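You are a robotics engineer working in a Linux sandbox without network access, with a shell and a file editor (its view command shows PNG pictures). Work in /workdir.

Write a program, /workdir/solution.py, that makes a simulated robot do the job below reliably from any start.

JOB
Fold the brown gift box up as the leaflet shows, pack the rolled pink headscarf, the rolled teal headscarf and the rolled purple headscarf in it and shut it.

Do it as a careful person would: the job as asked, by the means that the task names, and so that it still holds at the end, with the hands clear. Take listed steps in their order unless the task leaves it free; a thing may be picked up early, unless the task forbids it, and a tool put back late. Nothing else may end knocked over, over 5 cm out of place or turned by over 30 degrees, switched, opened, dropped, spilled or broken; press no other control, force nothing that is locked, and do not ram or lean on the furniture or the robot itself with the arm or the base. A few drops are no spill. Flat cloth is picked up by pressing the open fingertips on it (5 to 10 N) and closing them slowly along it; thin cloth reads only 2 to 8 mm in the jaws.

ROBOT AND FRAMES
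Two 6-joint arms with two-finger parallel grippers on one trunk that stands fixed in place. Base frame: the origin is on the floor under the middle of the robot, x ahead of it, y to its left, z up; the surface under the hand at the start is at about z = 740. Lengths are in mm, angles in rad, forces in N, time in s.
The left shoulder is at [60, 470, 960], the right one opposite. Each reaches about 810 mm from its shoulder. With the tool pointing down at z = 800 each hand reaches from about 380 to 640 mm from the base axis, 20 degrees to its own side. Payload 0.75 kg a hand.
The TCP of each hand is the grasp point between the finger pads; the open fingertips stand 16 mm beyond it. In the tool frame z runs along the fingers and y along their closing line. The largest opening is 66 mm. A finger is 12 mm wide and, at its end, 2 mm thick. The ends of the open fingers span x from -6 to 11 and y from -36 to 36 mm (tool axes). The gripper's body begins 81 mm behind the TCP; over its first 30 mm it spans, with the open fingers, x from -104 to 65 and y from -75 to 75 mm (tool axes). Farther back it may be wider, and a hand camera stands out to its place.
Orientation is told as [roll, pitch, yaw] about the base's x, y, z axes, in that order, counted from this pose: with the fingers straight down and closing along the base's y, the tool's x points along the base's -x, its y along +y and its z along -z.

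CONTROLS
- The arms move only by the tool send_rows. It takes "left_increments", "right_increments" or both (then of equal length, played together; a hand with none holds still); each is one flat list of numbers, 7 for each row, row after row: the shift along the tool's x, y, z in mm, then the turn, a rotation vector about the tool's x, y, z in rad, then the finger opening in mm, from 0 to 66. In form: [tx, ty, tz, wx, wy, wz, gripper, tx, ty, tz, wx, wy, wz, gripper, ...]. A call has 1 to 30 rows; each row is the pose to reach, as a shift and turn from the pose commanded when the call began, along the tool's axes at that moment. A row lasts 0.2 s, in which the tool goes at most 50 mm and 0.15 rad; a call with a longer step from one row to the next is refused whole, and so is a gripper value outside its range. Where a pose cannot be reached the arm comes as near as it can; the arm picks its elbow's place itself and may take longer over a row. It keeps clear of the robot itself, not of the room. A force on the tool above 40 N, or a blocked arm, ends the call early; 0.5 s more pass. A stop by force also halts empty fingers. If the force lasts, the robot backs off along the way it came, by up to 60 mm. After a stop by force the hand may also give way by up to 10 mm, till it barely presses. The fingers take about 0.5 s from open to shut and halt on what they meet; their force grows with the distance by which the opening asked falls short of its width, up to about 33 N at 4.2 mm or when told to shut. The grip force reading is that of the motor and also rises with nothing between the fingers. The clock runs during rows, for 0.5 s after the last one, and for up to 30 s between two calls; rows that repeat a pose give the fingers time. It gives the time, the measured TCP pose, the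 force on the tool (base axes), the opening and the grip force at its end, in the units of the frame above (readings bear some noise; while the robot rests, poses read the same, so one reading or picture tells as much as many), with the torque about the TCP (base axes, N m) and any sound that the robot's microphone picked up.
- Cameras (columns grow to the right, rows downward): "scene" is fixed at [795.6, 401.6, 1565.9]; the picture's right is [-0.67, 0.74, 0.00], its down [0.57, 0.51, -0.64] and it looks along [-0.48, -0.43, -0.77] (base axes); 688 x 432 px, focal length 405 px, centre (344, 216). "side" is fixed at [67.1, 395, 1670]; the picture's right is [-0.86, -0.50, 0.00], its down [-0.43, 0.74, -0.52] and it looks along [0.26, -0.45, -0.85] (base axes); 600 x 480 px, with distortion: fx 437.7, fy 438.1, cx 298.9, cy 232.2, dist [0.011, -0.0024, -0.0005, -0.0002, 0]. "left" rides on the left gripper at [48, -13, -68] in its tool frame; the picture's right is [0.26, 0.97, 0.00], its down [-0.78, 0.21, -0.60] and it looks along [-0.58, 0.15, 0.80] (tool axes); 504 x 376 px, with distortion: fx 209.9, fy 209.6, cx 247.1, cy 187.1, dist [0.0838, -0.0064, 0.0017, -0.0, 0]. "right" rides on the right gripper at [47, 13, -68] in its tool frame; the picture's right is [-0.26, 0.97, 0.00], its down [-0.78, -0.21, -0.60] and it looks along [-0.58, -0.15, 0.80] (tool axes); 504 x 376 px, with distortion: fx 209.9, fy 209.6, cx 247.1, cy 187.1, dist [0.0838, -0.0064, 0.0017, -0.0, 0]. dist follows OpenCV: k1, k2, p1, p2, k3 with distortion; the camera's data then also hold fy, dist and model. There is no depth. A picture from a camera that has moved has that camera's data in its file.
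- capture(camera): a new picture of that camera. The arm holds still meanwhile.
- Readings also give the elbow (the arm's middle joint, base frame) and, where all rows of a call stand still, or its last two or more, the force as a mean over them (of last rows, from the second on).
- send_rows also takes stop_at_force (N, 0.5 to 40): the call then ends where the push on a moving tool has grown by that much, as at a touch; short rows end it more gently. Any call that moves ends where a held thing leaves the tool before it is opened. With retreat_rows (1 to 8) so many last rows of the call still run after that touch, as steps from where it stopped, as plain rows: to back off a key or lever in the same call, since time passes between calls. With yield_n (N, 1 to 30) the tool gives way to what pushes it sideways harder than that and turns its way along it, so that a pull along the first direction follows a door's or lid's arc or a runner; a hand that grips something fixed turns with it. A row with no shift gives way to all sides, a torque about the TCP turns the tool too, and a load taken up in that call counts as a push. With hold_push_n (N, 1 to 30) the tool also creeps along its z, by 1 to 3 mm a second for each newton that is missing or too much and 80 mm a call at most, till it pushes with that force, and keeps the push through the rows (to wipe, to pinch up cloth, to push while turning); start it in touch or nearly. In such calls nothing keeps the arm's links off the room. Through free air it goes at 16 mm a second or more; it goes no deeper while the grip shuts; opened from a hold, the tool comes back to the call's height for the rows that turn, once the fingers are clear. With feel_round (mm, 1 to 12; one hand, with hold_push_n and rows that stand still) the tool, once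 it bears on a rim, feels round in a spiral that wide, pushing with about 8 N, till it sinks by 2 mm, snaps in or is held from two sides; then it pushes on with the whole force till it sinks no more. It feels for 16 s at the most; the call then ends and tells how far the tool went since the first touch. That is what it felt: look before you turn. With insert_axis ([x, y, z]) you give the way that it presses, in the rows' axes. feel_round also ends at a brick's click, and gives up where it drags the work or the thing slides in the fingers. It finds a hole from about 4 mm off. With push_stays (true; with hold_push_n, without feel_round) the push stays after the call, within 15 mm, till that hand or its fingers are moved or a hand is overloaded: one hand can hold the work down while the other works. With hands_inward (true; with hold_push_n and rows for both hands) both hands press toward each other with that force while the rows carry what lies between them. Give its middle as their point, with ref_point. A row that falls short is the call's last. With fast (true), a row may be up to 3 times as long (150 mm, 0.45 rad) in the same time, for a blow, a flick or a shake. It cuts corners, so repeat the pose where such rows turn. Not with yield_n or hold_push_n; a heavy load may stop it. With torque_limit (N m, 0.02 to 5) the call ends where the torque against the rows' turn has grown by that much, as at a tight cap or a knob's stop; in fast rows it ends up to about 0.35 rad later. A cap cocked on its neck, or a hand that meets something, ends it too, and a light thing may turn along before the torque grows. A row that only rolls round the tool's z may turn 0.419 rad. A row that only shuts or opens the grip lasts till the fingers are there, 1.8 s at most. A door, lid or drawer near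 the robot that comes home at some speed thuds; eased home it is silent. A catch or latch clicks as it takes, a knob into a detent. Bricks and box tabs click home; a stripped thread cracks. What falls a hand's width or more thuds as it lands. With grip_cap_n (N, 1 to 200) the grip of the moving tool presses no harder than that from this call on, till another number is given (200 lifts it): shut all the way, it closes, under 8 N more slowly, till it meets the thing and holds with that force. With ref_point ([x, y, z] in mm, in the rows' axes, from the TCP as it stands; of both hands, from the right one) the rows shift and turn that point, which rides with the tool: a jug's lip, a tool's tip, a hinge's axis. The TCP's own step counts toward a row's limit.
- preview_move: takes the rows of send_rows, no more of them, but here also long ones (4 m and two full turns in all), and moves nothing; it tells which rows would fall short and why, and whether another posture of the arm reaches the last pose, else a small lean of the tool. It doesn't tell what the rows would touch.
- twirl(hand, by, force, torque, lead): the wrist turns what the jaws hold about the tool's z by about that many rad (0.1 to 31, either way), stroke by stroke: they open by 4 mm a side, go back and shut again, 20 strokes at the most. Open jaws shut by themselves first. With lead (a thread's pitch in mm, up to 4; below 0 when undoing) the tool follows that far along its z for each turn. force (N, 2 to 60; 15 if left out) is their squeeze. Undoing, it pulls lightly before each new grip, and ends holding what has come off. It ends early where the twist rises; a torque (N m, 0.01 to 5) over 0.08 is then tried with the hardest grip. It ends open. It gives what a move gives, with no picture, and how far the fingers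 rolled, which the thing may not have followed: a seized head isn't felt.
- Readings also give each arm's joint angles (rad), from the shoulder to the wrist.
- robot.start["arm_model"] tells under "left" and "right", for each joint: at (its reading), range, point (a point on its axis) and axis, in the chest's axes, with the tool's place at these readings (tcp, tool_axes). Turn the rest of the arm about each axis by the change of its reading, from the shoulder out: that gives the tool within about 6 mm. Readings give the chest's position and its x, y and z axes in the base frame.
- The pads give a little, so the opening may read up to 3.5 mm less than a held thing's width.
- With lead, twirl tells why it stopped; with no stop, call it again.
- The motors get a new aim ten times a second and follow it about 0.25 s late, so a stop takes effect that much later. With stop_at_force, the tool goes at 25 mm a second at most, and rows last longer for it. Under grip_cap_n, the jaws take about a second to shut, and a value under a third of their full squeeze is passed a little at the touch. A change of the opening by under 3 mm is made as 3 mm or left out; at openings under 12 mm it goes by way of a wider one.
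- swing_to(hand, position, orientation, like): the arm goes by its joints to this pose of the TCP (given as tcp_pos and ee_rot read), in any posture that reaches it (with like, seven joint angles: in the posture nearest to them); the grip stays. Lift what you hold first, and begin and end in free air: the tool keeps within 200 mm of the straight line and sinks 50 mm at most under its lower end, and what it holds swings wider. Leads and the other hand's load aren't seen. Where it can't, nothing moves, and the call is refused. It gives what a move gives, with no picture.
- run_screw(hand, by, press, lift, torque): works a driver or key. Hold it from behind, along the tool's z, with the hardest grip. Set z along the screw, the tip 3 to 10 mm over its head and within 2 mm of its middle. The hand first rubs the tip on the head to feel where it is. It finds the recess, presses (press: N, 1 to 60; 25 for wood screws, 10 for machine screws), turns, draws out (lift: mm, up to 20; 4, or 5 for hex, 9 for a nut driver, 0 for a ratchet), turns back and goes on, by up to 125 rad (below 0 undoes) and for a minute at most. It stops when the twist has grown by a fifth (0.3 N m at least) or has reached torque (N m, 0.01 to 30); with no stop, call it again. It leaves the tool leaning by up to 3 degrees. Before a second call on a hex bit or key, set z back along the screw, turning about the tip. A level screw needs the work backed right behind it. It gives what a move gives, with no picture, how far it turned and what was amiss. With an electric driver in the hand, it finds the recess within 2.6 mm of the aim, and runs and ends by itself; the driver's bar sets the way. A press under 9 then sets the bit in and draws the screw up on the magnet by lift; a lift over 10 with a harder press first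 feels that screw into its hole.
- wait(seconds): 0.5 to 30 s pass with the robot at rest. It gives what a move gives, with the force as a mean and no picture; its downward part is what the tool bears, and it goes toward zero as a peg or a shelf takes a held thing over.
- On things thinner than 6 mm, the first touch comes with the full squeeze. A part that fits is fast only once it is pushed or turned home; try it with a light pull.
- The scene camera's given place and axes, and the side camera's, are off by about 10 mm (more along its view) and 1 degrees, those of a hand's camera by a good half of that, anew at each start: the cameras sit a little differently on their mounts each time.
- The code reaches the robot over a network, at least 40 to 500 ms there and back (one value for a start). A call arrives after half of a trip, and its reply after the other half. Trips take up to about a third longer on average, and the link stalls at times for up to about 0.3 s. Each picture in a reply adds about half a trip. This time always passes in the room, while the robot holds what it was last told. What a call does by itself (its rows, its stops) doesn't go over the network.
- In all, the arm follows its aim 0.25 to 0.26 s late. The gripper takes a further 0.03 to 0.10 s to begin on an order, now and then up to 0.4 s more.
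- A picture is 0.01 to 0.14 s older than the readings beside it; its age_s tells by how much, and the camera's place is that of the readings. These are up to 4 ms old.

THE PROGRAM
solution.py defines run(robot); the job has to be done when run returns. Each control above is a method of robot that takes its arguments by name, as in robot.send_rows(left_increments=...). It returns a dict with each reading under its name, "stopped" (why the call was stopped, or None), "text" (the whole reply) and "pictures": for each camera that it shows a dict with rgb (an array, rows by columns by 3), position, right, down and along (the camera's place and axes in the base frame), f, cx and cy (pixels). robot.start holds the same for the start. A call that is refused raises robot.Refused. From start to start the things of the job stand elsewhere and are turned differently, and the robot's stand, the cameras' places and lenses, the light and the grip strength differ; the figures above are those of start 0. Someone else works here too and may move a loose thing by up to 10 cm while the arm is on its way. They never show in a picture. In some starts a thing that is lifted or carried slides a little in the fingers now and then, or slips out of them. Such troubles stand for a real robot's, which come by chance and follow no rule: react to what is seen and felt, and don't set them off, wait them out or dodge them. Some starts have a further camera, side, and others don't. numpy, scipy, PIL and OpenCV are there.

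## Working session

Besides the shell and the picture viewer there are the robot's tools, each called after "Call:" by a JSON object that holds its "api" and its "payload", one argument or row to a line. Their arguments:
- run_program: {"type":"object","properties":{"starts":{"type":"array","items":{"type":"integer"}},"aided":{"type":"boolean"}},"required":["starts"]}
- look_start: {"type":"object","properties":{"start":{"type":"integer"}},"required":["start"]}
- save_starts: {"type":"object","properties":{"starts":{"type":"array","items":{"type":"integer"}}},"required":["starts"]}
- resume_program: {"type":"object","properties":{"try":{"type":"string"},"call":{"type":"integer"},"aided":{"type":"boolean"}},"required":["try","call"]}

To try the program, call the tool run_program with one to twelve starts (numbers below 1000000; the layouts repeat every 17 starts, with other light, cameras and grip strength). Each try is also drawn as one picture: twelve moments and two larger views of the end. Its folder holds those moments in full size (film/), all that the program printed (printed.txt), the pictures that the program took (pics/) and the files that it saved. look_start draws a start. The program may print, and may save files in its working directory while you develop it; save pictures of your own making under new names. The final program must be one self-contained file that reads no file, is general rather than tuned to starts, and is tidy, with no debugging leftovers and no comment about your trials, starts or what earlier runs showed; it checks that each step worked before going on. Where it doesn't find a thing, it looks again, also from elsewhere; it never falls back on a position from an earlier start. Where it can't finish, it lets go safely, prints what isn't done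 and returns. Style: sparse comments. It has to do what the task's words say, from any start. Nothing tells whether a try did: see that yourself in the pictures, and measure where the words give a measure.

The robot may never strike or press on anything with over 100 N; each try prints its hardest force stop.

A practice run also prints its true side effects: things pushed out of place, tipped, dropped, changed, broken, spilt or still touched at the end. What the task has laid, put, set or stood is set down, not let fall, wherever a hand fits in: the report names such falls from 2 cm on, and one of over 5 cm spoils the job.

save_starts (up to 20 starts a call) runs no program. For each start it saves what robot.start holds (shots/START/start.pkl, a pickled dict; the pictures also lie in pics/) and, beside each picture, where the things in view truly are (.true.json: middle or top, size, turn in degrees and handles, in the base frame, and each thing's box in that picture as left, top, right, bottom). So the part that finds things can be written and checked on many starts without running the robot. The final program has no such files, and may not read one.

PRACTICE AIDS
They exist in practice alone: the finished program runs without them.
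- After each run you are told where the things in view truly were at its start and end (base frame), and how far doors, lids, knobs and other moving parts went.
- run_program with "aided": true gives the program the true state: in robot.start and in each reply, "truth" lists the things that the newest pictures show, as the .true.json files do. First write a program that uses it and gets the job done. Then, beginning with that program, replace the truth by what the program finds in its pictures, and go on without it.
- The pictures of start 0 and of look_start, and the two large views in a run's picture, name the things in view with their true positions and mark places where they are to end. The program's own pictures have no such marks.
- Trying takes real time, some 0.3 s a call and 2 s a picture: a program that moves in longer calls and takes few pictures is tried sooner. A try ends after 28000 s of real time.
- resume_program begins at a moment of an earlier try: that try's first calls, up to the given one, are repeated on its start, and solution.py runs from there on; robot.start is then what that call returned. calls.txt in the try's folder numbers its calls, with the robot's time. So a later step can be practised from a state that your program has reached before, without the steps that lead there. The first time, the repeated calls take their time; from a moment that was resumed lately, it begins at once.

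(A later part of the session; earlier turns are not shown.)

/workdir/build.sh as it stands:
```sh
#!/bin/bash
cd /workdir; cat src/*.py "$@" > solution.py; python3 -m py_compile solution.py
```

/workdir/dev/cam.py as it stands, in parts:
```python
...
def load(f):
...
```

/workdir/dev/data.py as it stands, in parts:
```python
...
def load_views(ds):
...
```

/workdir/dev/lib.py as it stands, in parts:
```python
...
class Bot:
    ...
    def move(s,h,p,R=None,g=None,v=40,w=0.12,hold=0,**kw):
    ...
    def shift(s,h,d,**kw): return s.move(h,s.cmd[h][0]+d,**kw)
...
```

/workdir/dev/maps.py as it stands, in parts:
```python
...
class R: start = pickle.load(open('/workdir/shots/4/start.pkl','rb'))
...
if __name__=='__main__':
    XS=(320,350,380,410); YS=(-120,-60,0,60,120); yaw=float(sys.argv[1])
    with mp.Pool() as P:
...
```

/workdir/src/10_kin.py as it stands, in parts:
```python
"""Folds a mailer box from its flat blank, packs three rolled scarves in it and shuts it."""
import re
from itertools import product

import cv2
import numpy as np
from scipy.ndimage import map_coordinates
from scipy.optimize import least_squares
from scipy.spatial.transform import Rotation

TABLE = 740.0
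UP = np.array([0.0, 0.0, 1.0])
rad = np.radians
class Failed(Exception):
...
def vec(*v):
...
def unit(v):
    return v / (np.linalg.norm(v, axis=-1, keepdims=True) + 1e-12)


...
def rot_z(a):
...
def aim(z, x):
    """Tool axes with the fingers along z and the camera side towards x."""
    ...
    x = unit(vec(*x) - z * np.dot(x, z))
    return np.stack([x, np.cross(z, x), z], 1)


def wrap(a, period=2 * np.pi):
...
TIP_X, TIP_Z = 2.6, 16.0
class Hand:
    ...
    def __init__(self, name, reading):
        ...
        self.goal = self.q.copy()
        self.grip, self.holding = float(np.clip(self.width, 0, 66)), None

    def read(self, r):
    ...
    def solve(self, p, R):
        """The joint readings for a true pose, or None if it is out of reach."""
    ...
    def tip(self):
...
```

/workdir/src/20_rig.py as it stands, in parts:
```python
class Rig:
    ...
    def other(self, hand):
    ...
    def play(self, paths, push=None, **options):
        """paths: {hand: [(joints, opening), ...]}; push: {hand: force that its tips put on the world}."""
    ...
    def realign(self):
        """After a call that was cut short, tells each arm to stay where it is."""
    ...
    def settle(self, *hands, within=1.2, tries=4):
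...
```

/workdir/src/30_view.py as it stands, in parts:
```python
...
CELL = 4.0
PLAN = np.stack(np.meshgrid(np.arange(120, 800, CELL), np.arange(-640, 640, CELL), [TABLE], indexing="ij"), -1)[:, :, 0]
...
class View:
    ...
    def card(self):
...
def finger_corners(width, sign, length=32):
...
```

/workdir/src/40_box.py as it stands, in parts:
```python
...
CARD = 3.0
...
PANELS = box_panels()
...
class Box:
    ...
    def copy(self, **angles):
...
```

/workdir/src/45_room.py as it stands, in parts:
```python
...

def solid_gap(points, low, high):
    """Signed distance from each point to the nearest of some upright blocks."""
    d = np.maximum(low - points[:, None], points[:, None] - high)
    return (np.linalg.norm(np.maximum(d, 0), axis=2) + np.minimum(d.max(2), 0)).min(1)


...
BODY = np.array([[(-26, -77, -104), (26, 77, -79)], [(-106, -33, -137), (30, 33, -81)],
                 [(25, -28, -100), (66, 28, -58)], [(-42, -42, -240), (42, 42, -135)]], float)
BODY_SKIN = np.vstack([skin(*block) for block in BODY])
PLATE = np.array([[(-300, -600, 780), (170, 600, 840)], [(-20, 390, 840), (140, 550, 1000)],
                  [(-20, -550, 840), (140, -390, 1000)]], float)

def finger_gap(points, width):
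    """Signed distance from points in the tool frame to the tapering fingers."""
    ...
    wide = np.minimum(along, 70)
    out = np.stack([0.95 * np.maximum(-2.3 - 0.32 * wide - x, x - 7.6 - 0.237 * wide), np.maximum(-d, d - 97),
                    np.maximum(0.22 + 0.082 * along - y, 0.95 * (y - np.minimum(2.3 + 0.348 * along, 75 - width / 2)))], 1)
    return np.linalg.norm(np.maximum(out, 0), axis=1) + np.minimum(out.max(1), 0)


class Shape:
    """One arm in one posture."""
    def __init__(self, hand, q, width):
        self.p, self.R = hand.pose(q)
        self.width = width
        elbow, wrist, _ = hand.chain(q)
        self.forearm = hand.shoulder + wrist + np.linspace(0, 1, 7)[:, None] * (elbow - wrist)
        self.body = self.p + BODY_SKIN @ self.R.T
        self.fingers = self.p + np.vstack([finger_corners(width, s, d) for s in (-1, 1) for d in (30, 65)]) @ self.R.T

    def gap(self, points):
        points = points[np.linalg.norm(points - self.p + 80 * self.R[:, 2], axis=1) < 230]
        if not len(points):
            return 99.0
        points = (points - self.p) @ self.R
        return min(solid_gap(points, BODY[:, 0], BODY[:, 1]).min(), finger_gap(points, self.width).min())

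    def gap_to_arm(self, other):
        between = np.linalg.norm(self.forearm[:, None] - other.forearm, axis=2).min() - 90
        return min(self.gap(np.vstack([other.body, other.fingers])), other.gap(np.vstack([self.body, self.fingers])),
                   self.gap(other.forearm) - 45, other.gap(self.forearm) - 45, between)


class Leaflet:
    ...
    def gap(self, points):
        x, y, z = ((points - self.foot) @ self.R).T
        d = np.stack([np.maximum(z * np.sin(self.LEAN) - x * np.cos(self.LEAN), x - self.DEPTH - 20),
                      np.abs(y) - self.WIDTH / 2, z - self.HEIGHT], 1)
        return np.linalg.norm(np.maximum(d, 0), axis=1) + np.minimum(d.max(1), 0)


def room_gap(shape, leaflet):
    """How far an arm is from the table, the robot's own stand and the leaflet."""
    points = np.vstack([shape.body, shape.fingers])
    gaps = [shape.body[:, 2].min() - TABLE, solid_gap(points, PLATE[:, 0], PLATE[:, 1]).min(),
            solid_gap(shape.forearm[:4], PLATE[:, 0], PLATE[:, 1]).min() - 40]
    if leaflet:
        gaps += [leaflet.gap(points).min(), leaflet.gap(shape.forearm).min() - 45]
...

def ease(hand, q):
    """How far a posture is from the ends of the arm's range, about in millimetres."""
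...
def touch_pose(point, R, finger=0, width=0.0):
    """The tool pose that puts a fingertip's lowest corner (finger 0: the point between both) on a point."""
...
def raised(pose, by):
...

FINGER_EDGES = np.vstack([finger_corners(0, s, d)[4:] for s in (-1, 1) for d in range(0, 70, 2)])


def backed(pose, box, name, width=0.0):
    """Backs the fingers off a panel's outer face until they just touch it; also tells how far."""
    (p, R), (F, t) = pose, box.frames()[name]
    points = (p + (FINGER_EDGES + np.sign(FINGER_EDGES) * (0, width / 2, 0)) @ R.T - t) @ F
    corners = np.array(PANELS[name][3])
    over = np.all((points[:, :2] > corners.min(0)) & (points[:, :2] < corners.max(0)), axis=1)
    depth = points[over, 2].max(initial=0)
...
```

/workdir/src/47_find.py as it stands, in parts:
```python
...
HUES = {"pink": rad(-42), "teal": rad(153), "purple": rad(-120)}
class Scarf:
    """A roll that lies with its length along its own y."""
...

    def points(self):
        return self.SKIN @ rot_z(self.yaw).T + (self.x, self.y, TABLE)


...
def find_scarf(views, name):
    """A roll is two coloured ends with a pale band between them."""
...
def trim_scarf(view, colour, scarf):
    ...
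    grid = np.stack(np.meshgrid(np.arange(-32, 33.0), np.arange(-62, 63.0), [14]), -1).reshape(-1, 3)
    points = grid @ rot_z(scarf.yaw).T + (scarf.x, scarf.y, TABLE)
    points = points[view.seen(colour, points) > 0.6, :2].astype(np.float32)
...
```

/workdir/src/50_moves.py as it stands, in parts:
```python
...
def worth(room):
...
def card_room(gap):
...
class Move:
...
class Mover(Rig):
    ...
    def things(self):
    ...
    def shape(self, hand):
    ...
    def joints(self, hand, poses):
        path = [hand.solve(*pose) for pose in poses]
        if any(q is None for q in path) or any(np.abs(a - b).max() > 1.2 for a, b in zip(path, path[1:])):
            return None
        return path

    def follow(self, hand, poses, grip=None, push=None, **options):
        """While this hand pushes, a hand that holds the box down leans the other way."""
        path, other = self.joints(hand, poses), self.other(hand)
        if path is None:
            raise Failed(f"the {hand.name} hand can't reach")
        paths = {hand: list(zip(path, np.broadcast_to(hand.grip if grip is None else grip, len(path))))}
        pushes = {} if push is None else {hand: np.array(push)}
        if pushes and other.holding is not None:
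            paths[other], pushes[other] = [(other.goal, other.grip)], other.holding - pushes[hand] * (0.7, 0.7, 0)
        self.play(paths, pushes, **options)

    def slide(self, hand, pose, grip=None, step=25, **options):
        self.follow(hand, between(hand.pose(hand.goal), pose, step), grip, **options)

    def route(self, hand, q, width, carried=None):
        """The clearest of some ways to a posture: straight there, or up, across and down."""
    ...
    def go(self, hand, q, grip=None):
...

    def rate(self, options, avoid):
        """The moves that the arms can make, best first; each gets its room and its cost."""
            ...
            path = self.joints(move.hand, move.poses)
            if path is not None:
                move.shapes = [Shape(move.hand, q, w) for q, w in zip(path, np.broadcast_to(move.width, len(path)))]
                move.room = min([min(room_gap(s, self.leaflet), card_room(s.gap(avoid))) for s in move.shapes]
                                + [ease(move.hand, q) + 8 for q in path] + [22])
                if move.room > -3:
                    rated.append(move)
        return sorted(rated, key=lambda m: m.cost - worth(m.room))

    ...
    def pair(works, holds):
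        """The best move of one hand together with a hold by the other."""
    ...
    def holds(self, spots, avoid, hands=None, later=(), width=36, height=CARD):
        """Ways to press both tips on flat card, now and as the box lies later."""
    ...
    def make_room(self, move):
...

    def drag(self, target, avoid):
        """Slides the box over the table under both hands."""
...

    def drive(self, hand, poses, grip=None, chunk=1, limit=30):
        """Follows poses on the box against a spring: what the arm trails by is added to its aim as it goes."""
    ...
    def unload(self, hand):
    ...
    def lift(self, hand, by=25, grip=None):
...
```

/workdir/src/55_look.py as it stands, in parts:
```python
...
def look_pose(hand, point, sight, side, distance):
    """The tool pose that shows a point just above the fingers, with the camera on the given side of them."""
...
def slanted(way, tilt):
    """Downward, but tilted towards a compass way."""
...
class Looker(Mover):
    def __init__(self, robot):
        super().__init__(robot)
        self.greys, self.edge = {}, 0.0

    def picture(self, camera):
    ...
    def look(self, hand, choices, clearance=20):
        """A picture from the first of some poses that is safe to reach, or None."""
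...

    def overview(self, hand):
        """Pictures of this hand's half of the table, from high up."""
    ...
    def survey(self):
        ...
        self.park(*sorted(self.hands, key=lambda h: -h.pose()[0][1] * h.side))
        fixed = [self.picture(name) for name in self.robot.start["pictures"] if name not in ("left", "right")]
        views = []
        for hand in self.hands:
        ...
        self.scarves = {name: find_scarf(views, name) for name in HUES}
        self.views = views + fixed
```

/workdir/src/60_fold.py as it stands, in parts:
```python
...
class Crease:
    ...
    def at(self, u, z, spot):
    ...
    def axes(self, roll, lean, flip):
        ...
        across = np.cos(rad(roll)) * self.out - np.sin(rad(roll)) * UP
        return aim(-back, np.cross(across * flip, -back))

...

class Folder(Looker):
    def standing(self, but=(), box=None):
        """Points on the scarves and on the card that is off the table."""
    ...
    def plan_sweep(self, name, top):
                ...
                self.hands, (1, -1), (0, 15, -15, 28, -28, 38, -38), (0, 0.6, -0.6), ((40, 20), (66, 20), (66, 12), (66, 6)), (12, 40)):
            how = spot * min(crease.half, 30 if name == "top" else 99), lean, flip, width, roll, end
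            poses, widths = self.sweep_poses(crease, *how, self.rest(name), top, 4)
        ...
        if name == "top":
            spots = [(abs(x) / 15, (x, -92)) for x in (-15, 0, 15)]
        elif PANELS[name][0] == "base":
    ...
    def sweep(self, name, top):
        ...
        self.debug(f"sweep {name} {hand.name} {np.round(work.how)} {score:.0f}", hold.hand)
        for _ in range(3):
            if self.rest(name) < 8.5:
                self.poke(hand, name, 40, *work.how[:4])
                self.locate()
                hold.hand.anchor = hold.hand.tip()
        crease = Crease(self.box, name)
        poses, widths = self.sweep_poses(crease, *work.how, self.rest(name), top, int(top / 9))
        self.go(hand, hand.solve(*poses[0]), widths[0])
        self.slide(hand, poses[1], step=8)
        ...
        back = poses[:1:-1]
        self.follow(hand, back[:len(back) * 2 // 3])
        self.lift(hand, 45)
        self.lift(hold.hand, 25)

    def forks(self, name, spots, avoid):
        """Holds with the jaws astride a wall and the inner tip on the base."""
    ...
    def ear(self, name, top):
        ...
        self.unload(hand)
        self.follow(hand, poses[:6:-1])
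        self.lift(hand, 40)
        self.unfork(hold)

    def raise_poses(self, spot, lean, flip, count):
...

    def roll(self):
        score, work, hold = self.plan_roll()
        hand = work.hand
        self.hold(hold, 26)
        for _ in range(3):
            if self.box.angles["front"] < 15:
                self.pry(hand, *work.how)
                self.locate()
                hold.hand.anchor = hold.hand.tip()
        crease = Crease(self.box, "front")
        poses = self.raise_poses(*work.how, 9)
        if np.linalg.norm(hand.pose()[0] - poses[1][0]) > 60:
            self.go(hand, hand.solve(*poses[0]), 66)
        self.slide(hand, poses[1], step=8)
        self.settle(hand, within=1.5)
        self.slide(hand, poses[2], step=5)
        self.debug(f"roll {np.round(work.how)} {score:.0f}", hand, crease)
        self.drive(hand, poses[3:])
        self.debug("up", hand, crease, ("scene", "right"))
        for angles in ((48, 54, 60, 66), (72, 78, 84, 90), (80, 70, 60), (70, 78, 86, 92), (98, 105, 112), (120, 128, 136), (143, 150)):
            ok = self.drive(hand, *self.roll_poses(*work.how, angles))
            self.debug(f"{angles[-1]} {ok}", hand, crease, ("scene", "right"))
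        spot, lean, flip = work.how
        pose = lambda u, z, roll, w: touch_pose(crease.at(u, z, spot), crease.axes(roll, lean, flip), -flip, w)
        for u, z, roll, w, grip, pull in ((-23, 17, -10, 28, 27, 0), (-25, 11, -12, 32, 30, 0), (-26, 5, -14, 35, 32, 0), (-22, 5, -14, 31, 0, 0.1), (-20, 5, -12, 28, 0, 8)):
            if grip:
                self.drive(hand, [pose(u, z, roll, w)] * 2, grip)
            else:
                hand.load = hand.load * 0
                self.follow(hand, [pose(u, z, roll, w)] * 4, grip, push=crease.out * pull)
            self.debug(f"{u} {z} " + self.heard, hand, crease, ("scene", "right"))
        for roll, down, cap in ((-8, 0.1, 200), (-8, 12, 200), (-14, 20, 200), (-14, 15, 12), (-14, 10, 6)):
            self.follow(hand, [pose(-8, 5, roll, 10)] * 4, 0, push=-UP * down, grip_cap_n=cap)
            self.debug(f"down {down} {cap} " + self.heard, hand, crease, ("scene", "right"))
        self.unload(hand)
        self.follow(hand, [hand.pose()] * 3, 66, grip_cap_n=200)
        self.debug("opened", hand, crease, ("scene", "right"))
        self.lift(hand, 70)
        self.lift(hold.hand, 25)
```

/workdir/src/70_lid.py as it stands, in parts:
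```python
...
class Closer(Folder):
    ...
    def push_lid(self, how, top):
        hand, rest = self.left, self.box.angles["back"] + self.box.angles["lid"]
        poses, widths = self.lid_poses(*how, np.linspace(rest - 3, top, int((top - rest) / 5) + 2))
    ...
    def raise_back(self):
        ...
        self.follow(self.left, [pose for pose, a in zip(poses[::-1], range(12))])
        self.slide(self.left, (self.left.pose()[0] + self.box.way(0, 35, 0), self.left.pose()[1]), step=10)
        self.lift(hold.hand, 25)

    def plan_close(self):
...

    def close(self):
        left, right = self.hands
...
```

```bash
cd /workdir && python3 - <<'EOF'
p='src/45_room.py'; s=open(p).read()
s=s.replace('''    d = np.maximum(low - points[:, None], points[:, None] - high)
    return (np.linalg.norm(np.maximum(d, 0), axis=2) + np.minimum(d.max(2), 0)).min(1)
''','''    points = points.T[:, None]
    return outside(np.maximum(low.T[..., None] - points, points - high.T[..., None])).min(0)
''')
s=s.replace('''def solid_gap(''','''def outside(d):
    """Signed distance from a block, given how far a point is beyond its three pairs of faces."""
    return np.sqrt((np.maximum(d, 0) ** 2).sum(0)) + np.minimum(d.max(0), 0)


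def solid_gap(''')
s=s.replace('''    out = np.stack([0.95 * np.maximum(-2.3 - 0.32 * wide - x, x - 7.6 - 0.237 * wide), np.maximum(-d, d - 97),
                    np.maximum(0.22 + 0.082 * along - y, 0.95 * (y - np.minimum(2.3 + 0.348 * along, 75 - width / 2)))], 1)
    return np.linalg.norm(np.maximum(out, 0), axis=1) + np.minimum(out.max(1), 0)
''','''    return outside(np.array([0.95 * np.maximum(-2.3 - 0.32 * wide - x, x - 7.6 - 0.237 * wide), np.maximum(-d, d - 97),
                             np.maximum(0.22 + 0.082 * along - y, 0.95 * (y - np.minimum(2.3 + 0.348 * along, 75 - width / 2)))]))
''')
s=s.replace('''        d = np.stack([np.maximum(z * np.sin(self.LEAN) - x * np.cos(self.LEAN), x - self.DEPTH - 20),
                      np.abs(y) - self.WIDTH / 2, z - self.HEIGHT], 1)
        return np.linalg.norm(np.maximum(d, 0), axis=1) + np.minimum(d.max(1), 0)
''','''        return outside(np.array([np.maximum(z * np.sin(self.LEAN) - x * np.cos(self.LEAN), x - self.DEPTH - 20),
                                 np.abs(y) - self.WIDTH / 2, z - self.HEIGHT]))
''')
s=s.replace('''        self.forearm = hand.shoulder + wrist + np.linspace(0, 1, 7)[:, None] * (elbow - wrist)
        self.body = self.p + BODY_SKIN @ self.R.T
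        self.fingers = self.p + np.vstack([finger_corners(width, s, d) for s in (-1, 1) for d in (30, 65)]) @ self.R.T
''','''        self.forearm = hand.shoulder + wrist + np.arange(7)[:, None] / 6 * (elbow - wrist)
        self.body = self.p + BODY_SKIN @ self.R.T
        self.fingers = self.p + opened(FINGER_SKIN, width) @ self.R.T
''')
s=s.replace('''        points = points[np.linalg.norm(points - self.p + 80 * self.R[:, 2], axis=1) < 230]
        if not len(points):
            return 99.0
        points = (points - self.p) @ self.R
''','''        points = (points - self.p) @ self.R
        points = points[(np.abs(points - (-20, 0, -110)) < (135, 125, 175)).all(1)]
        if not len(points):
            return 48.0
''')
s=s.replace('''def finger_gap(''','''FINGER_EDGES = np.vstack([finger_corners(0, s, d)[4:] for s in (-1, 1) for d in range(0, 70, 2)])
FINGER_SKIN = np.vstack([finger_corners(0, s, d)[4:] for s in (-1, 1) for d in (0, 15, 30, 48, 65)])


def opened(points, width):
    return points + np.sign(points) * (0, width / 2, 0)


def finger_gap(''')
s=s.replace('''FINGER_EDGES = np.vstack([finger_corners(0, s, d)[4:] for s in (-1, 1) for d in range(0, 70, 2)])


def backed''','def backed').replace('(FINGER_EDGES + np.sign(FINGER_EDGES) * (0, width / 2, 0))','opened(FINGER_EDGES, width)')
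s=s.replace('''    gaps = [shape.body[:, 2].min() - TABLE, solid_gap(points, PLATE[:, 0], PLATE[:, 1]).min(),
            solid_gap(shape.forearm[:4], PLATE[:, 0], PLATE[:, 1]).min() - 40]
''','''    gaps = [shape.body[:, 2].min() - TABLE, solid_gap(shape.forearm[:4], PLATE[:, 0], PLATE[:, 1]).min() - 40]
    if points[:, 0].min() < 230:
        gaps.append(solid_gap(points, PLATE[:, 0], PLATE[:, 1]).min())
''')
s=s.replace('''        return min(self.gap(np.vstack([other.body, other.fingers])), other.gap(np.vstack([self.body, self.fingers])),
                   self.gap(other.forearm) - 45, other.gap(self.forearm) - 45, between)''','''        for a, b in ((self, other), (other, self)):
            arm = solid_gap((b.forearm - a.p) @ a.R, BODY[:, 0], BODY[:, 1]).min() - 45
            between = min(between, arm, a.gap(np.vstack([b.body, b.fingers])))
        return between''')
open(p,'w').write(s)
p='src/50_moves.py'; s=open(p).read()
s=s.replace('''            if path is not None:
                move.shapes = [Shape(move.hand, q, w) for q, w in zip(path, np.broadcast_to(move.width, len(path)))]
                move.room = min([min(room_gap(s, self.leaflet), card_room(s.gap(avoid))) for s in move.shapes]
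                                + [ease(move.hand, q) + 8 for q in path] + [22])
                if move.room > -3:
                    rated.append(move)
''','''            if path is None:
                continue
            move.room = min([ease(q) + 8 for q in path] + [22])
            for q, width in zip(path, np.broadcast_to(move.width, len(path))):
                move.shapes.append(shape := Shape(move.hand, q, width))
                move.room = min(move.room, room_gap(shape, self.leaflet), card_room(shape.gap(avoid)))
                if move.room <= -3:
                    break
            else:
                rated.append(move)
''')
s=s.replace('''        path = [hand.solve(*pose) for pose in poses]
        if any(q is None for q in path) or any(np.abs(a - b).max() > 1.2 for a, b in zip(path, path[1:])):
            return None
        return path
''','''        path = []
        for pose in poses:
            q = hand.solve(*pose)
            if q is None or path and np.abs(q - path[-1]).max() > 1.2:
                return None
            path.append(q)
        return path
''')
open(p,'w').write(s)
import glob
for p in glob.glob('src/*.py'):
    s=open(p).read(); s=s.replace('def ease(hand, q)','def ease(q)').replace('ease(hand, q)','ease(q)'); open(p,'w').write(s)
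p='src/10_kin.py'; s=open(p).read()
s=s.replace('''    return v / (np.linalg.norm(v, axis=-1, keepdims=True) + 1e-12)
''','''    return v / (np.sqrt((v * v).sum(-1, keepdims=True)) + 1e-12)


def cross(a, b):
    return vec(a[1] * b[2] - a[2] * b[1], a[2] * b[0] - a[0] * b[2], a[0] * b[1] - a[1] * b[0])
''').replace("return np.stack([x, np.cross(z, x), z], 1)","return np.array([x, cross(z, x), z]).T")
open(p,'w').write(s)
p='src/60_fold.py'; s=open(p).read()
s=s.replace("np.cross(across * flip, -back)","cross(across * flip, -back)")
s=s.replace('''how = spot * min(crease.half, 30 if name == "top" else 99), lean''','''how = spot * min(crease.half, 50), lean''')
s=s.replace('''spots = [(abs(x) / 15, (x, -92)) for x in (-15, 0, 15)]''','''spots = [(abs(x) / 15 + (y + 102) / 4, (x, y)) for x in (-20, -10, 0, 10, 20) for y in (-95, -102)]''')
open(p,'w').write(s)
p='dev/maps.py'; s=open(p).read()
s=s.replace("XS=(320,350,380,410); YS=(-120,-60,0,60,120)","XS=(340,370,395,420); YS=(-130,-70,-10,50,110)")
open(p,'w').write(s)
EOF
./build.sh; time python3 dev/maps.py 0
```

```text
side+       14r 11r  8r 10l 13l | 11r  9r  7r  8l 10l | 10r  8r  5r  7l  9l |  7r  6r -9-  5l  7l 0.5s
side-       -9- -9- -9- -9- -9- | -9- -9- -9- -9- -9- | 10r 11r 11l 11r 10l | 10l 13l 13l 13r 11l 0.7s
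front ear+  -10r  6r  7r  7r  5r | -9-  5r  7r  6r  5r | -9- -10r  6r  5r  3r | -9- -9-  5r  4r  0r 0.3s
back ear+    5l  7l  7l  7l -4l |  4l  6l  7l  6l -9- |  3l  5l  6l  3l -9- | -4l  4l  6l -9- -9- 0.3s
front ear-  -5r -5r -5r -5r -5r |  3r  3r  3r  3r  3r |  5r  5r  4r  5r  5r |  5r  5r  5r  5r  5r 0.5s
back ear-   -5l -5l -5l -5l -5l |  5l  5l  5l  5l  5l |  6l  6l  6l  6l  6l |  6l  6l  6l  6l  6l 0.5s
top         -9-  0r  0r  0r  0r | -9-  0r  0r  0r -4r | -9- -1r  0r  0r -2r | -9- -9-  0r -2r -2r 1.2s
roll         3r  3r  3r  3r -9- |  3r  3r  3r  5r -9- |  5r  5r  5r  5r -9- |  5r  5r  5r -9- -9- 0.1s
wing+       11l 13l 13l -9- -9- | 10l 11l 12l -9- -9- |  8l 10l 10l -9- -9- |  7l  8l  6l -9- -9- 0.7s
wing-       -9- -9- -9- -9- -9- |  2l  1l  1l -9- -9- | 12l 10l  5l -9- -9- | 13l 10r -6r -9- -9- 0.6s
flap        14l 14l 13l -9- -9- | 14l 13l 13l -9- -9- | 14l 13l 11l -9- -9- | 14l 13l  7l -9- -9- 0.7s
back         8l  8l  8l  8l  7l | 12l 12l 11l 12l  9l | 12l 12l 12l 11l  7l | 12l 12l 12l 10l -1l 0.2s
close       10l 10l 10l 10l 10l | 10l 10l 10l 10l 10l | 10l 10l 10l 10l 10l |  8l 10l 10l 10l 10l 0.0s
real	1m6.381s
user	2m3.321s
sys	0m0.167s
```

```bash
cd /workdir && cp -r src backup/src_044 && python3 - <<'EOF'
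p='src/10_kin.py'; s=open(p).read()
s=s.replace("self.grip, self.holding = float(np.clip(self.width, 0, 66)), None","self.grip, self.holding, self.laden = float(np.clip(self.width, 0, 66)), None, False")
open(p,'w').write(s)

p='src/45_room.py'; s=open(p).read()
s=s.replace('''BODY_SKIN =''','''CARGO = np.array([[(-52, -22, -20), (57, 22, 22)]], float)
BODY_SKIN =''')
s=s.replace('''        self.width = width
        elbow''','''        self.width, self.blocks = width, np.vstack([BODY, CARGO]) if hand.laden else BODY
        elbow''')
s=s.replace("return min(solid_gap(points, BODY[:, 0], BODY[:, 1]).min(), finger_gap(points, self.width).min())","return min(solid_gap(points, self.blocks[:, 0], self.blocks[:, 1]).min(), finger_gap(points, self.width).min())")
open(p,'w').write(s)

p='src/50_moves.py'; s=open(p).read()
s=s.replace("def route(self, hand, q, width, carried=None):","def route(self, hand, q, width):")
i=s.index('    def drag('); j=s.index('    def drive(')
s=s[:i]+'''    def leaflet_gap(self, points):
        return self.leaflet.gap(points).min() if self.leaflet else 99.0

    def track(self, target):
        """Places of the box on its way to a target, kept back from the leaflet."""
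        start, end = (vec(b.x, b.y, b.yaw) for b in (self.box, target))
        count = int(np.abs((end - start) * (1, 1, 250)).max() / 6) + 3
        places = start + np.clip(np.arange(-15, count + 16) / count, 0, 1)[:, None] * (end - start)
        need = min(6, *(self.leaflet_gap(b.points()) for b in (self.box, target))) - 0.5
        for place in places:
            while self.leaflet_gap(Box(*place, target.angles).points()) < need:
                place[0] -= 3
        order = np.arange(len(places))
        places[:, 0] = (places[:, 0] + 9 * np.abs(order - order[:, None])).min(1)
        keep = np.r_[True, np.abs(np.diff(places, axis=0)).max(1) > 1e-6]
        return [Box(*place, target.angles) for place in places[keep]]

    def drag(self, track, avoid):
        """Slides the box over the table under both hands."""
        box, later = self.box, track[len(track) // 3::len(track) // 3 + 1] + track[-1:]
        right = self.holds([(abs(x) / 20, (x, y)) for x in (-35, 0, 35) for y in (-15, 15)], avoid, [self.right], later)
        left = self.holds([(abs(x) / 20, (x, y)) for x in (-35, 0, 35) for y in (160, 195)], avoid, [self.left], later)
        _, *moves = self.pair(right, left)
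        paths = {}
        for m in moves:
            spot, R = m.how
            path = self.joints(m.hand, [touch_pose(b.at(*spot, CARD), rot_z(b.yaw - box.yaw) @ R) for b in track])
            if path is None:
                raise Failed("the box can't be dragged there")
            paths[m.hand] = [(q, m.width) for q in path]
        push = {m.hand: self.hold(m, 10) for m in moves}
        for i in range(0, len(track) + 36, 6):
            self.play({h: path[i:i + 6] or path[-1:] * 2 for h, path in paths.items()}, push)
            lags = {h: h.pose(h.goal)[0] - h.pose()[0] for h in paths}
            for h, lag in lags.items():
                push[h] = push[h] + vec(*np.clip(0.25 * lag[:2], -2, 2), 0.5 * (h.force[2] - 10))
            if i >= len(track) and max(np.linalg.norm(lag[:2]) for lag in lags.values()) < 3:
                break
        self.debug(f"dragged to {vec(track[-1].x, track[-1].y, track[-1].yaw * 57.3)} lag {np.array(list(lags.values()))[:, :2].ravel()}")
        self.box = track[-1]
        for m in moves:
            self.unload(m.hand)
        for m in moves:
            self.lift(m.hand)

'''+s[j:]
s+='''
    def withdraw(self):
        """Lets go of everything and takes both hands up, whatever they touch."""
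        self.realign()
        for hand in self.hands:
            hand.holding = None
        for hand in sorted(self.hands, key=lambda h: -h.pose()[0][2]):
            for way in (UP - hand.pose()[1][:, 2], UP, -hand.pose()[1][:, 2]):
                try:
                    if hand.pose()[0][2] < TABLE + 110:
                        grip = min(hand.width + 12 * (hand.squeeze > 4 and hand.width > 1.5), 66)
                        self.play({hand: [(hand.q, grip)] * 3}, {hand: np.zeros(3)}, grip_cap_n=200)
                        hand.laden = False
                        self.slide(hand, (hand.pose()[0] + 65 * unit(way), hand.pose()[1]), step=10)
                    break
                except Failed:
                    continue
'''
open(p,'w').write(s)

p='src/55_look.py'; s=open(p).read()
s=s.replace('''        self.views = views + fixed
''','''        self.edge = self.things()[:-1, 0].min()
        self.views = views + fixed

    def box_views(self, name):
        """Pictures of a panel from both ends of the box, by the hands that are free."""
        point, views = self.box.points([name]).mean(0), []
        free = [h for h in self.hands if h.holding is None]
        for hand, turned in zip(free * 2, (0, 0 if len(free) > 1 else 1, 1)):
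            choices = []
            for tilt, distance, swing in sorted(product((35, 22, 48, 10), (270, 320, 230), (0, -25, 25)), key=lambda c: abs(c[0] - 35) + abs(c[1] - 270) / 4 + abs(c[2])):
                way = self.box.yaw + hand.side * rad((-20 if turned else -90) + swing)
                choices.append(look_pose(hand, point + 20 * rot_z(way)[:, 0], slanted(way, rad(tilt)), -rot_z(way)[:, 0], distance))
            views.append(self.look(hand, choices))
        return [v for v in views if v]
''')
open(p,'w').write(s)

p='src/60_fold.py'; s=open(p).read()
s=s.replace('''        for _ in range(3):
            if self.rest(name) < 8.5:
                self.poke(hand, name, 40, *work.how[:4])
                self.locate()
                hold.hand.anchor = hold.hand.tip()
''','''        if self.rest(name) < 8.5:
            self.poke(hand, name, 40, *work.how[:4])
            self.expect(hold.hand, **{name: 18})
            self.locate(name)
            if self.rest(name) < 8.5:
                raise Failed(f"the {name} stayed flat")
''')
s=s.replace('''        self.follow(hand, back[:len(back) * 2 // 3])
        self.lift(hand, 45)
        self.lift(hold.hand, 25)
''','''        self.follow(hand, back[:len(back) * 2 // 3])
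        self.expect(hold.hand, **{name: sprung(top)})
        self.lift(hand, 45)
        self.lift(hold.hand, 25)
''')
s=s.replace('''class Folder(Looker):
''','''def sprung(angle):
    """Where a crease comes to rest after it was bent so far."""
    return 0.56 * angle - 2


class Folder(Looker):
    def expect(self, holder, **angles):
        shift, holder.anchor = holder.drift(), holder.tip()
        self.box = Box(self.box.x + shift[0], self.box.y + shift[1], self.box.yaw, self.box.angles | angles)

''')
s=s.replace('''        self.follow(hand, poses[:6:-1])
        self.lift(hand, 40)
''','''        self.follow(hand, poses[:6:-1])
        self.expect(hold.hand, **{name: sprung(top) - 4})
        self.lift(hand, 40)
''')
i=s.index('    def roll(self):')
s=s[:i]+'''    def roll(self):
        """Stands the front wall up, and rolls the inner wall over the ears until its tabs click."""
        score, work, hold = self.plan_roll()
        hand = work.hand
        self.hold(hold, 26)
        if self.box.angles["front"] < 15:
            self.pry(hand, *work.how)
            self.expect(hold.hand, front=27)
            self.locate("front")
            if self.box.angles["front"] < 15:
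                raise Failed("the front wall stayed flat")
        poses = self.raise_poses(*work.how, 9)
        self.go(hand, hand.solve(*poses[0]), 66)
        self.slide(hand, poses[1], step=8)
        self.settle(hand, within=1.5)
        self.slide(hand, poses[2], step=5)
        self.debug(f"roll {np.round(work.how)} {score:.0f}", hand)
        # Easing off once lets the ears spring out from under the inner wall.
        angles = 48, 54, 60, 66, 72, 78, 84, 90, 80, 70, 60, 70, 78, 86, 92, 98, 105, 112, 120, 128, 136, 143, 150
        if not (self.drive(hand, poses[3:]) and self.drive(hand, *self.roll_poses(*work.how, angles))):
            raise Failed("the inner wall jammed")
        self.debug("rolled", hand, Crease(self.box, "front"))
        self.lock(hand, *work.how)
        self.expect(hold.hand, front=90, top=82, inner=98, **{n: 90 for n in PANELS if "side" in n or "front ear" in n})
        self.lift(hand, 70)
        self.lift(hold.hand, 25)

    def lock(self, hand, spot, lean, flip):
        """Squeezes the inner wall against the front wall and presses its tabs into the slots."""
        crease, drift = Crease(self.box, "front"), self.other(hand).drift()
        pose = lambda u, z, roll, width: touch_pose(crease.at(u, z, spot), crease.axes(roll, lean, flip), -flip, width)
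        moved = lambda *how: [(p + drift, R) for p, R in [pose(*how)] * 4]
        self.heard = ""
        for u, z, roll, width, grip in ((-23, 17, -10, 28, 27), (-25, 11, -12, 32, 30), (-26, 5, -14, 35, 32)):
            self.drive(hand, [pose(u, z, roll, width)] * 2, grip)
        hand.load = np.zeros(6)
        self.follow(hand, moved(-22, 5, -14, 31), 0, push=np.zeros(3))
        self.debug("squeezed", hand, crease)
        for roll, down in ((-8, 0), (-8, 12), (-14, 18), (-14, 22), (-10, 0), (-17, 22)):
            if self.heard.count("click") < 2:
                self.follow(hand, moved(-8, 5, roll, 10), push=-UP * down)
                self.debug(f"down {down} " + self.heard, hand, crease)
        self.unload(hand)
        self.follow(hand, [hand.pose()] * 3, 40, push=np.zeros(3))
'''
open(p,'w').write(s)

p='src/70_lid.py'; s=open(p).read()
s=s.replace('''        for _ in range(3):
            if self.box.angles["back"] + self.box.angles["lid"] < 12:
                self.hoist(grip.how)
                self.locate()
                hold.hand.anchor = hold.hand.tip()
        if self.box.angles["back"] + self.box.angles["lid"] < 12:
            raise Failed("the lid stays flat")
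''','''        if self.rest("back") < 12:
            self.hoist(grip.how)
            self.expect(hold.hand, back=18, lid=3)
            self.locate("lid")
            if self.rest("back") < 12:
                raise Failed("the lid stayed flat")
''')
s=s.replace('''        self.slide(self.left, (self.left.pose()[0] + self.box.way(0, 35, 0), self.left.pose()[1]), step=10)
        self.lift(hold.hand, 25)''','''        self.slide(self.left, (self.left.pose()[0] + self.box.way(0, 35, 0), self.left.pose()[1]), step=10)
        self.expect(hold.hand, back=36, lid=2)
        self.lift(hold.hand, 25)''')
s=s.replace('''hand, rest = self.left, self.box.angles["back"] + self.box.angles["lid"]''','''hand, rest = self.left, self.rest("back")''')
i=s.index('    def close(self):')
s=s[:i]+'''    def nudge(self, hand, way, step=8):
        p, R = hand.pose()
        self.slide(hand, (p + self.box.way(*way), R), step=step)

    def tuck(self, how, R):
        """While the left hand bears the lid down, the right one bends the flap in behind the front wall."""
        left, right = self.hands
        rest = self.box.angles["flap"]
        flap = lambda lid, angle: on_card(self.swung(lid).copy(flap=angle), "flap", 0, 252.7 + 24, R)
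        self.slide(right, (flap(155, rest)[0] + self.box.way(0, -25, 15), R), step=10)
        self.slide(right, flap(155, rest), step=6)
        for lid, angle in [(155, a) for a in np.linspace(rest + 10, 102, 5)] + [(158, 102), (161, 102), (164, 102), (167, 100)]:
            goals = {left: self.joints(left, self.lid_poses(*how, (lid,))[0]), right: self.joints(right, [flap(lid, angle)])}
            if None in goals.values():
                raise Failed("the flap is out of reach")
            force = self.box.way(0, 6 * (angle - rest) / (102 - rest), 0)
            for _ in range(3):
                self.play({h: [(path[0], h.grip)] for h, path in goals.items()}, {left: -force, right: force})
                for h in self.hands:
                    miss = self.miss(h)
                    h.load = h.load + 0.6 * (h.goal - h.q) * np.clip(miss - 1.5, 0, 10) / (miss + 1e-6)
                if max(map(self.miss, self.hands)) < 3 or max(np.linalg.norm(h.force) for h in self.hands) > 14:
                    break
        self.debug(f"tucked L{left.force}", right, None, ("scene", "right"))
        self.unload(right)
        self.unload(left)
        self.play({h: [(h.goal, h.grip)] for h in self.hands}, {left: -UP * 4, right: np.zeros(3)})
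        self.nudge(right, (0, -30, 15))

    def close(self):
        left, right = self.hands
        score, work, hold = self.plan_close()
        R = hold.how[1]
        self.hold(hold, 20)
        self.debug(f"close {score:.0f} {work.how} {R[:, 2]}", right)
        self.push_lid(work.how, 100)
        self.drive(left, *self.lid_poses(*work.how, range(105, 141, 5)), chunk=4, limit=12)
        self.debug("140", left, None, ("scene", "right"))
        self.expect(right)
        self.lift(right, 8)
        self.nudge(right, (0, -45, 35), 10)
        self.drive(left, *self.lid_poses(*work.how, (145, 148, 151, 155)), chunk=4, limit=12)
        self.tuck(work.how, R)
        self.debug("off", left, None, ("scene", "right"))
        poses = [on_card(self.swung(a), "lid", 0, 240, R) for a in (167, 171, 175, 178, 180, 180.5)]
        self.slide(right, raised(poses[0], 15), step=10)
        self.drive(right, poses, chunk=2, limit=16)
        self.debug("pressed", right, None, ("scene", "right"))
        self.box = self.box.copy(back=89, lid=91, flap=88)
        self.unload(left)
        self.nudge(left, (0, 20, 50))
        self.lift(right, 60)
'''
open(p,'w').write(s)
EOF
cat > src/80_pack.py <<'EOF'


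# ---------------------------------------------------------------- the scarves

SLOTS = -53.0, 53.0, 0.0


def grasp_pose(scarf, lean, roll, flip, floor=0.0):
    """Jaws across a roll; the wrist lies along it by lean and across it by roll."""
    across, along, _ = rot_z(scarf.yaw).T
    lean, roll = rad(lean), rad(roll)
    back = np.cos(lean) * (np.cos(roll) * UP + np.sin(roll) * across) + np.sin(lean) * along
    R = aim(-back, cross((np.cos(roll) * across - np.sin(roll) * UP) * flip, -back))
    tips = 3.5 + 5 * abs(np.sin(lean)) + 31 * abs(np.sin(roll))
    return scarf.middle + UP * floor + R @ (-TIP_X, 0, (Scarf.HEIGHT / 2 - tips) / back[2] - TIP_Z), R


class Packer(Closer):
    def in_box(self, scarf):
        """A roll's points in the box's own frame."""
        return (scarf.points() - self.box.at(0, 0, 0)) @ self.box.R

    def floor(self, scarf):
        return CARD * (np.linalg.norm(self.box.points() - scarf.middle, axis=1).min() < 16)

    def packed(self, name):
        if not self.scarves.get(name):
            return False
        x, y, _ = self.in_box(self.scarves[name]).T
        return np.abs(x).max() < 85 and -56 < y.min() and y.max() < 70

    def seek(self, name):
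        """Looks for a roll: over the box and both halves of the table, then with the fixed cameras."""
        self.scarves[name] = None
        for _ in range(2):
            for views in (lambda: self.overview(self.right), lambda: self.overview(self.left), self.top_views, self.fixed_views):
                if scarf := find_scarf(views(), name):
                    self.scarves[name] = scarf
                    return
        raise Failed(f"the {name} headscarf is not in sight")

    def top_views(self):
        point = self.box.at(0, 5, 15)
        for hand in (self.right, self.left):
            way = self.box.yaw - hand.side * np.pi / 2
            choices = [look_pose(hand, point + 25 * rot_z(way)[:, 0], slanted(way, rad(tilt)), -rot_z(way)[:, 0], distance)
                       for tilt in (8, 16, 26) for distance in (230, 280)]
            if view := self.look(hand, choices):
                return [view]
        return []

    def plan_carry(self, name, targets):
        """The best grasp that takes a roll to one of the targets (cost, roll as it is to lie)."""
        scarf, options = self.scarves[name], []
        others = [s.points() for n, s in self.scarves.items() if s and n != name]
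        avoid = np.vstack([p[p[:, 2] > TABLE + 9] for p in [self.box.points()] + others])
        floor = self.floor(scarf)
        for hand, *how in product(self.hands, (0, 12, -12, 24, -24, 36, -36), (0, 7, -7, 14, -14), (1, -1)):
            take = grasp_pose(scarf, *how, floor)
            options.append(Move(hand, [raised(take, 90), take], 56, abs(how[0]) / 8 + abs(how[1]) / 2.5, how))
        best = -99, None, None
        for take in self.rate(options, avoid)[:40]:
            if worth(take.room) - take.cost < best[0]:
                break
            puts = []
            for (cost, target), half in product(targets, (0, np.pi)):
                put = grasp_pose(Scarf(target.x, target.y, target.yaw + half), *take.how, self.floor(target) + 1)
                puts.append(Move(take.hand, [raised(put, 80), put], 44, cost, target))
            for put in self.rate(puts, avoid, card=lambda gap: 12 + gap)[:1]:
                if (score := worth(min(take.room, put.room)) - take.cost - put.cost) > best[0]:
                    best = score, take, put
        if not best[1]:
            raise Failed(f"no grasp for the {name} headscarf")
        return best

    def carry(self, name, targets):
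        for _ in range(5):
            if not self.scarves.get(name):
                self.seek(name)
            known, (_, take, put) = self.scarves[name], self.plan_carry(name, targets)
            hand = take.hand
            self.make_room(take)
            self.go(hand, hand.solve(*take.poses[0]), 66)
            self.play({hand: [(hand.goal, 66)] * 2})
            seen = self.scarves[name] = find_scarf([self.picture(hand)], name)
            if seen and np.linalg.norm(seen.middle - known.middle) < 12 and abs(wrap(seen.yaw - known.yaw, np.pi)) < 0.2:
                break
        else:
            raise Failed(f"the {name} headscarf keeps moving")
        seen.yaw = known.yaw + wrap(seen.yaw - known.yaw, np.pi)
        pose = grasp_pose(seen, *take.how, self.floor(seen))
        self.slide(hand, raised(pose, 32), 58 if self.floor(seen) else 64, step=15)
        self.settle(hand, within=2)
        self.slide(hand, pose, step=6)
        self.follow(hand, [pose] * 6, 0, grip_cap_n=14)
        self.debug(f"grasp {name} {hand.name} {take.how}", hand)
        self.scarves[name], hand.laden = None, True
        self.slide(hand, raised(pose, 8), step=4)
        self.still_held(hand)
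        self.slide(hand, raised(pose, 40), step=10)
        self.still_held(hand)
        self.make_room(put)
        self.go(hand, hand.solve(*put.poses[0]))
        self.settle(hand, within=2)
        self.still_held(hand)
        self.debug("carried", hand)
        self.slide(hand, raised(put.poses[1], 30), step=12)
        self.settle(hand, within=2)
        self.slide(hand, put.poses[1], step=5)
        self.debug("put", hand)
        self.follow(hand, put.poses[1:] * 3, 47, grip_cap_n=200)
        self.scarves[name], hand.laden = put.how, False
        self.slide(hand, put.poses[0], step=10)
        self.follow(hand, put.poses[:1] * 3, 66)
        self.scarves[name] = find_scarf([self.picture(hand)], name)

    def still_held(self, hand):
        if hand.width < 18:
            self.play({hand: [(hand.goal, 66)] * 2}, grip_cap_n=200)
            hand.laden = False
            raise Failed("the headscarf is not in the fingers")

    def set_aside(self, name, taken):
        """Lays a roll on the nearest bare piece of table that is well clear of the given points."""
        scarf, spots = self.scarves[name], []
        taken = np.vstack([taken, self.box.points()] + [s.points() for n, s in self.scarves.items() if s and n != name])
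        near = cKDTree(taken[:, :2])
        for x, y, yaw in product(range(300, 541, 30), range(-520, 521, 20), (0, np.pi / 2)):
            spot = Scarf(x, y, yaw)
            points = spot.points()
            if abs(y) > 200 and near.query(points[:, :2])[0].min() > 45 and self.leaflet_gap(points) > 70 and self.bare(spot, scarf):
                spots.append((np.linalg.norm(spot.middle - scarf.middle) / 40 + abs(x - 390) / 60, spot))
        self.carry(name, sorted(spots, key=lambda s: s[0])[:12])

    def bare(self, spot, scarf):
        """Whether the first pictures showed plain table round a spot, or the roll that is to lie there."""
        points = spot.at(np.array(list(product((-45, 0, 45), (-75, -35, 0, 35, 75), (0,)))))
        points = points[np.linalg.norm(points - scarf.middle, axis=1) > 70]
        return (points[:, 0].min(initial=999) > self.edge and
                self.table[tuple(np.round((points - PLAN[0, 0])[:, :2] / CELL).astype(int).T)].all())

    def pack(self, name):
        others = [self.in_box(s)[:, 0].mean() for n, s in self.scarves.items() if n != name and self.packed(n)]
        free = [x for x in SLOTS if all(abs(x - other) > 27 for other in others)] or [0.0]
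        targets = [(6 * (x == 0), Scarf(*self.box.at(x, 5, 0)[:2], self.box.yaw)) for x in free]
        if not self.scarves.get(name):
            self.seek(name)
        try:
            self.plan_carry(name, targets)
        except Failed:
            self.set_aside(name, self.scarves[name].points())
        self.carry(name, targets)
        self.look_inside()

    def look_inside(self):
        views = self.top_views()
        for name, known in self.scarves.items():
            seen = find_scarf(views, name)
            if seen or known and np.linalg.norm(self.in_box(known).mean(0)) < 90:
                self.scarves[name] = seen
EOF
cat > src/90_job.py <<'EOF'


# ---------------------------------------------------------------- the job

@dataclass
class Step:
    title: str
    panel: str
    plan: Callable
    act: Callable
    done: Callable
    zone: tuple
    enough: float
    wish: tuple = (396, -25)

    def area(self, box):
        """Points on the piece of table that the hands work over."""
        x0, x1, y0, y1 = self.zone
        return box.at(np.array(list(product(np.linspace(x0, x1, 9), np.linspace(y0, y1, 9), (0,)))))


class Job(Packer):
    def steps(self):
        def crease(title, name, top, least, *where, plan=self.plan_sweep, act=self.sweep):
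            return Step(title, name, lambda: plan(name, top), lambda: act(name, top), lambda: self.rest(name) > least, *where)

        def ear(title, name, zone):
            return crease(title, name, 158, 68, zone, 3, plan=self.plan_ear, act=self.ear)

        def scarf(name):
            return Step(f"packing the {name} headscarf", "base", None, lambda: self.pack(name), lambda: self.packed(name), None, 0)

        angle = lambda name: self.box.angles[name]
        return [
            crease("raising the far side", "side+", 151, 76, (-40, 185, -70, 70), 6, (370, -25)),
            crease("raising the near side", "side-", 151, 76, (-185, 40, -70, 70), 6),
            ear("folding in the far front ear", "front ear+", (-40, 125, -150, 20)),
            ear("folding in the far back ear", "back ear+", (-40, 125, -20, 150)),
            ear("folding in the near front ear", "front ear-", (-165, 40, -150, 20)),
            ear("folding in the near back ear", "back ear-", (-165, 40, -20, 150)),
            crease("creasing the wall top", "top", 108, 45, (-70, 70, -240, 0), -1),
            Step("rolling the front wall in", "front", self.plan_roll, self.roll,
                 lambda: angle("front") > 80 and angle("top") + angle("inner") > 160, (-70, 70, -290, 50), 2),
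            crease("folding in the far wing", "wing+", 176, 80, (-40, 172, 160, 240), 6, (385, -60)),
            crease("folding in the near wing", "wing-", 176, 80, (-175, 40, 160, 240), 6, (396, -60)),
            crease("creasing the flap", "flap", 98, 36, (-70, 70, 150, 350), 6, (390, -60)),
            Step("raising the back wall", "lid", self.plan_back, self.raise_back, lambda: self.rest("back") > 28,
                 (-150, 130, -180, 310), 7, (380, -60)),
            *map(scarf, HUES),
            Step("shutting the lid", "lid", None, self.close, lambda: angle("back") > 80 and self.rest("back") > 174, None, 0),
        ]

    def merit(self, step, box):
        """How well a step can be done with the box in some place, if the scarves are out of the way."""
        known, self.box, self.scarves = (self.box, self.scarves), box, {}
        try:
            return step.plan()[0]
        except Failed:
            return -20
        finally:
            self.box, self.scarves = known

    def best_place(self, step):
        places = []
        for x, y, yaw in product(range(272, 441, 8), range(-145, 176, 20), range(-24, 25, 4)):
            cost = np.linalg.norm((x - step.wish[0], 0.35 * (y - step.wish[1]), 2.5 * yaw))
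            places.append((cost + 0.1 * np.hypot(x - self.box.x, y - self.box.y), x, y, rad(yaw)))
        tried = []
        for cost, *place in sorted(places):
            box = Box(*place, self.box.angles)
            area = step.area(box)
            flat = box.points(["base", step.panel])
            if (area[:, 0].min() > 200 and flat[:, 0].min() > self.edge - 8 and self.leaflet_gap(area) > 0
                    and all(np.linalg.norm((place - vec(b.x, b.y, b.yaw)) * (1, 0.35, 140)) > 14 for _, b in tried)
                    and self.leaflet_gap(box.points()) > 7):
                tried.append((self.merit(step, box) - cost / 60, box))
                if tried[-1][0] > step.enough + 1 or len(tried) > 15:
                    break
        return max(tried, key=lambda t: t[0], default=(-20, None))

    def clear(self, points):
        """Moves the scarves that lie near the points out of all the steps' way."""
        near = cKDTree(points[:, :2])
        for name, scarf in self.scarves.items():
            if scarf and near.query(scarf.points()[:, :2])[0].min() < 22:
                later = [s.area(Box(*s.wish, 0)) for s in self.steps() if s.zone and not s.done()]
                self.set_aside(name, np.vstack([points] + later))

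    def place(self, step):
        """Drags the box to where both hands have room for a step."""
        for attempt in range(3):
            merit = self.merit(step, self.box)
            if merit >= step.enough - attempt:
                break
            better, target = self.best_place(step)
            if better < merit + 0.5 + attempt:
                break
            track = self.track(target)
            self.clear(np.vstack([b.points() for b in track[::3] + track[-1:]]))
            self.drag(track, self.standing())
            self.locate("base")
        self.clear(step.area(self.box))

    def work(self, step):
        for _ in range(5):
            try:
                if step.plan:
                    self.place(step)
                step.act()
            except Failed as trouble:
                print(f"{step.title}: {trouble}")
                self.withdraw()
            self.locate(step.panel)
            if step.done():
                return
        raise Failed("five attempts failed")
EOF
python3 - <<'EOF'
p='/workdir/src/10_kin.py'; s=open(p).read()
s=s.replace('''import re
from itertools import product
''','''import re
from dataclasses import dataclass
from itertools import product
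from typing import Callable
''').replace("from scipy.spatial.transform","from scipy.spatial import cKDTree\nfrom scipy.spatial.transform")
open(p,'w').write(s)
p='/workdir/src/47_find.py'; s=open(p).read()
s=s.replace('''    def points(self):
        return self.SKIN @ rot_z(self.yaw).T + (self.x, self.y, TABLE)
''','''    def at(self, points):
        return points @ rot_z(self.yaw).T + (self.x, self.y, TABLE)

    def points(self):
        return self.at(self.SKIN)
''').replace("points = grid @ rot_z(scarf.yaw).T + (scarf.x, scarf.y, TABLE)","points = scarf.at(grid)")
s+='''

def find_table(views):
    """The plan's cells that some picture shows as plain table, and none as anything paler."""
    votes = 0
    for view in views:
        level, plain = view.seen(view.red, PLAN), view.seen(np.abs(view.tint), PLAN) < 0.07
        usual = np.median(level[plain & (level > 0)])
        votes = votes + (level > 0) * np.where(plain & (level < usual + 0.13) & (level > usual - 0.45), 1, -1)
    return votes > 0
'''
open(p,'w').write(s)
p='/workdir/src/50_moves.py'; s=open(p).read()
s=s.replace("def rate(self, options, avoid):","def rate(self, options, avoid, card=card_room):").replace("card_room(shape.gap(avoid))","card(shape.gap(avoid))")
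open(p,'w').write(s)
p='/workdir/src/55_look.py'; s=open(p).read()
s=s.replace('''        fixed = [self.picture(name) for name in self.robot.start["pictures"] if name not in ("left", "right")]
        views = []''','''        fixed, views = self.fixed_views(), []''')
s=s.replace('''    def overview(''','''    def fixed_views(self):
        return [self.picture(name) for name in self.robot.start["pictures"] if name not in ("left", "right")]

    def overview(''')
s=s.replace("self.greys, self.edge = {}, 0.0","self.greys, self.table, self.edge = {}, None, 0.0")
s=s.replace("        self.edge = self.things()[:-1, 0].min()","        self.table, self.edge = find_table(views), self.things()[:-1, 0].min()")
open(p,'w').write(s)
EOF
./build.sh; cat > /tmp/a.py <<'EOF'
import sys; sys.path.insert(0,'/workdir/dev')
from data import *
ims=[]
for s in (3,13,14):
    ds,T,b=pickle.load(open(f'runs/044_start{s}/survey.pkl','rb')); V=load_views(ds); ims.append(find_table([v for v in V if v.hand])[::-1,::-1].astype(np.uint8)*200)
cv2.imwrite('/tmp/m.png',np.hstack([np.pad(i,4,constant_values=100) for i in ims]))
EOF
python3 /tmp/a.py
```

```text
(no output)
```

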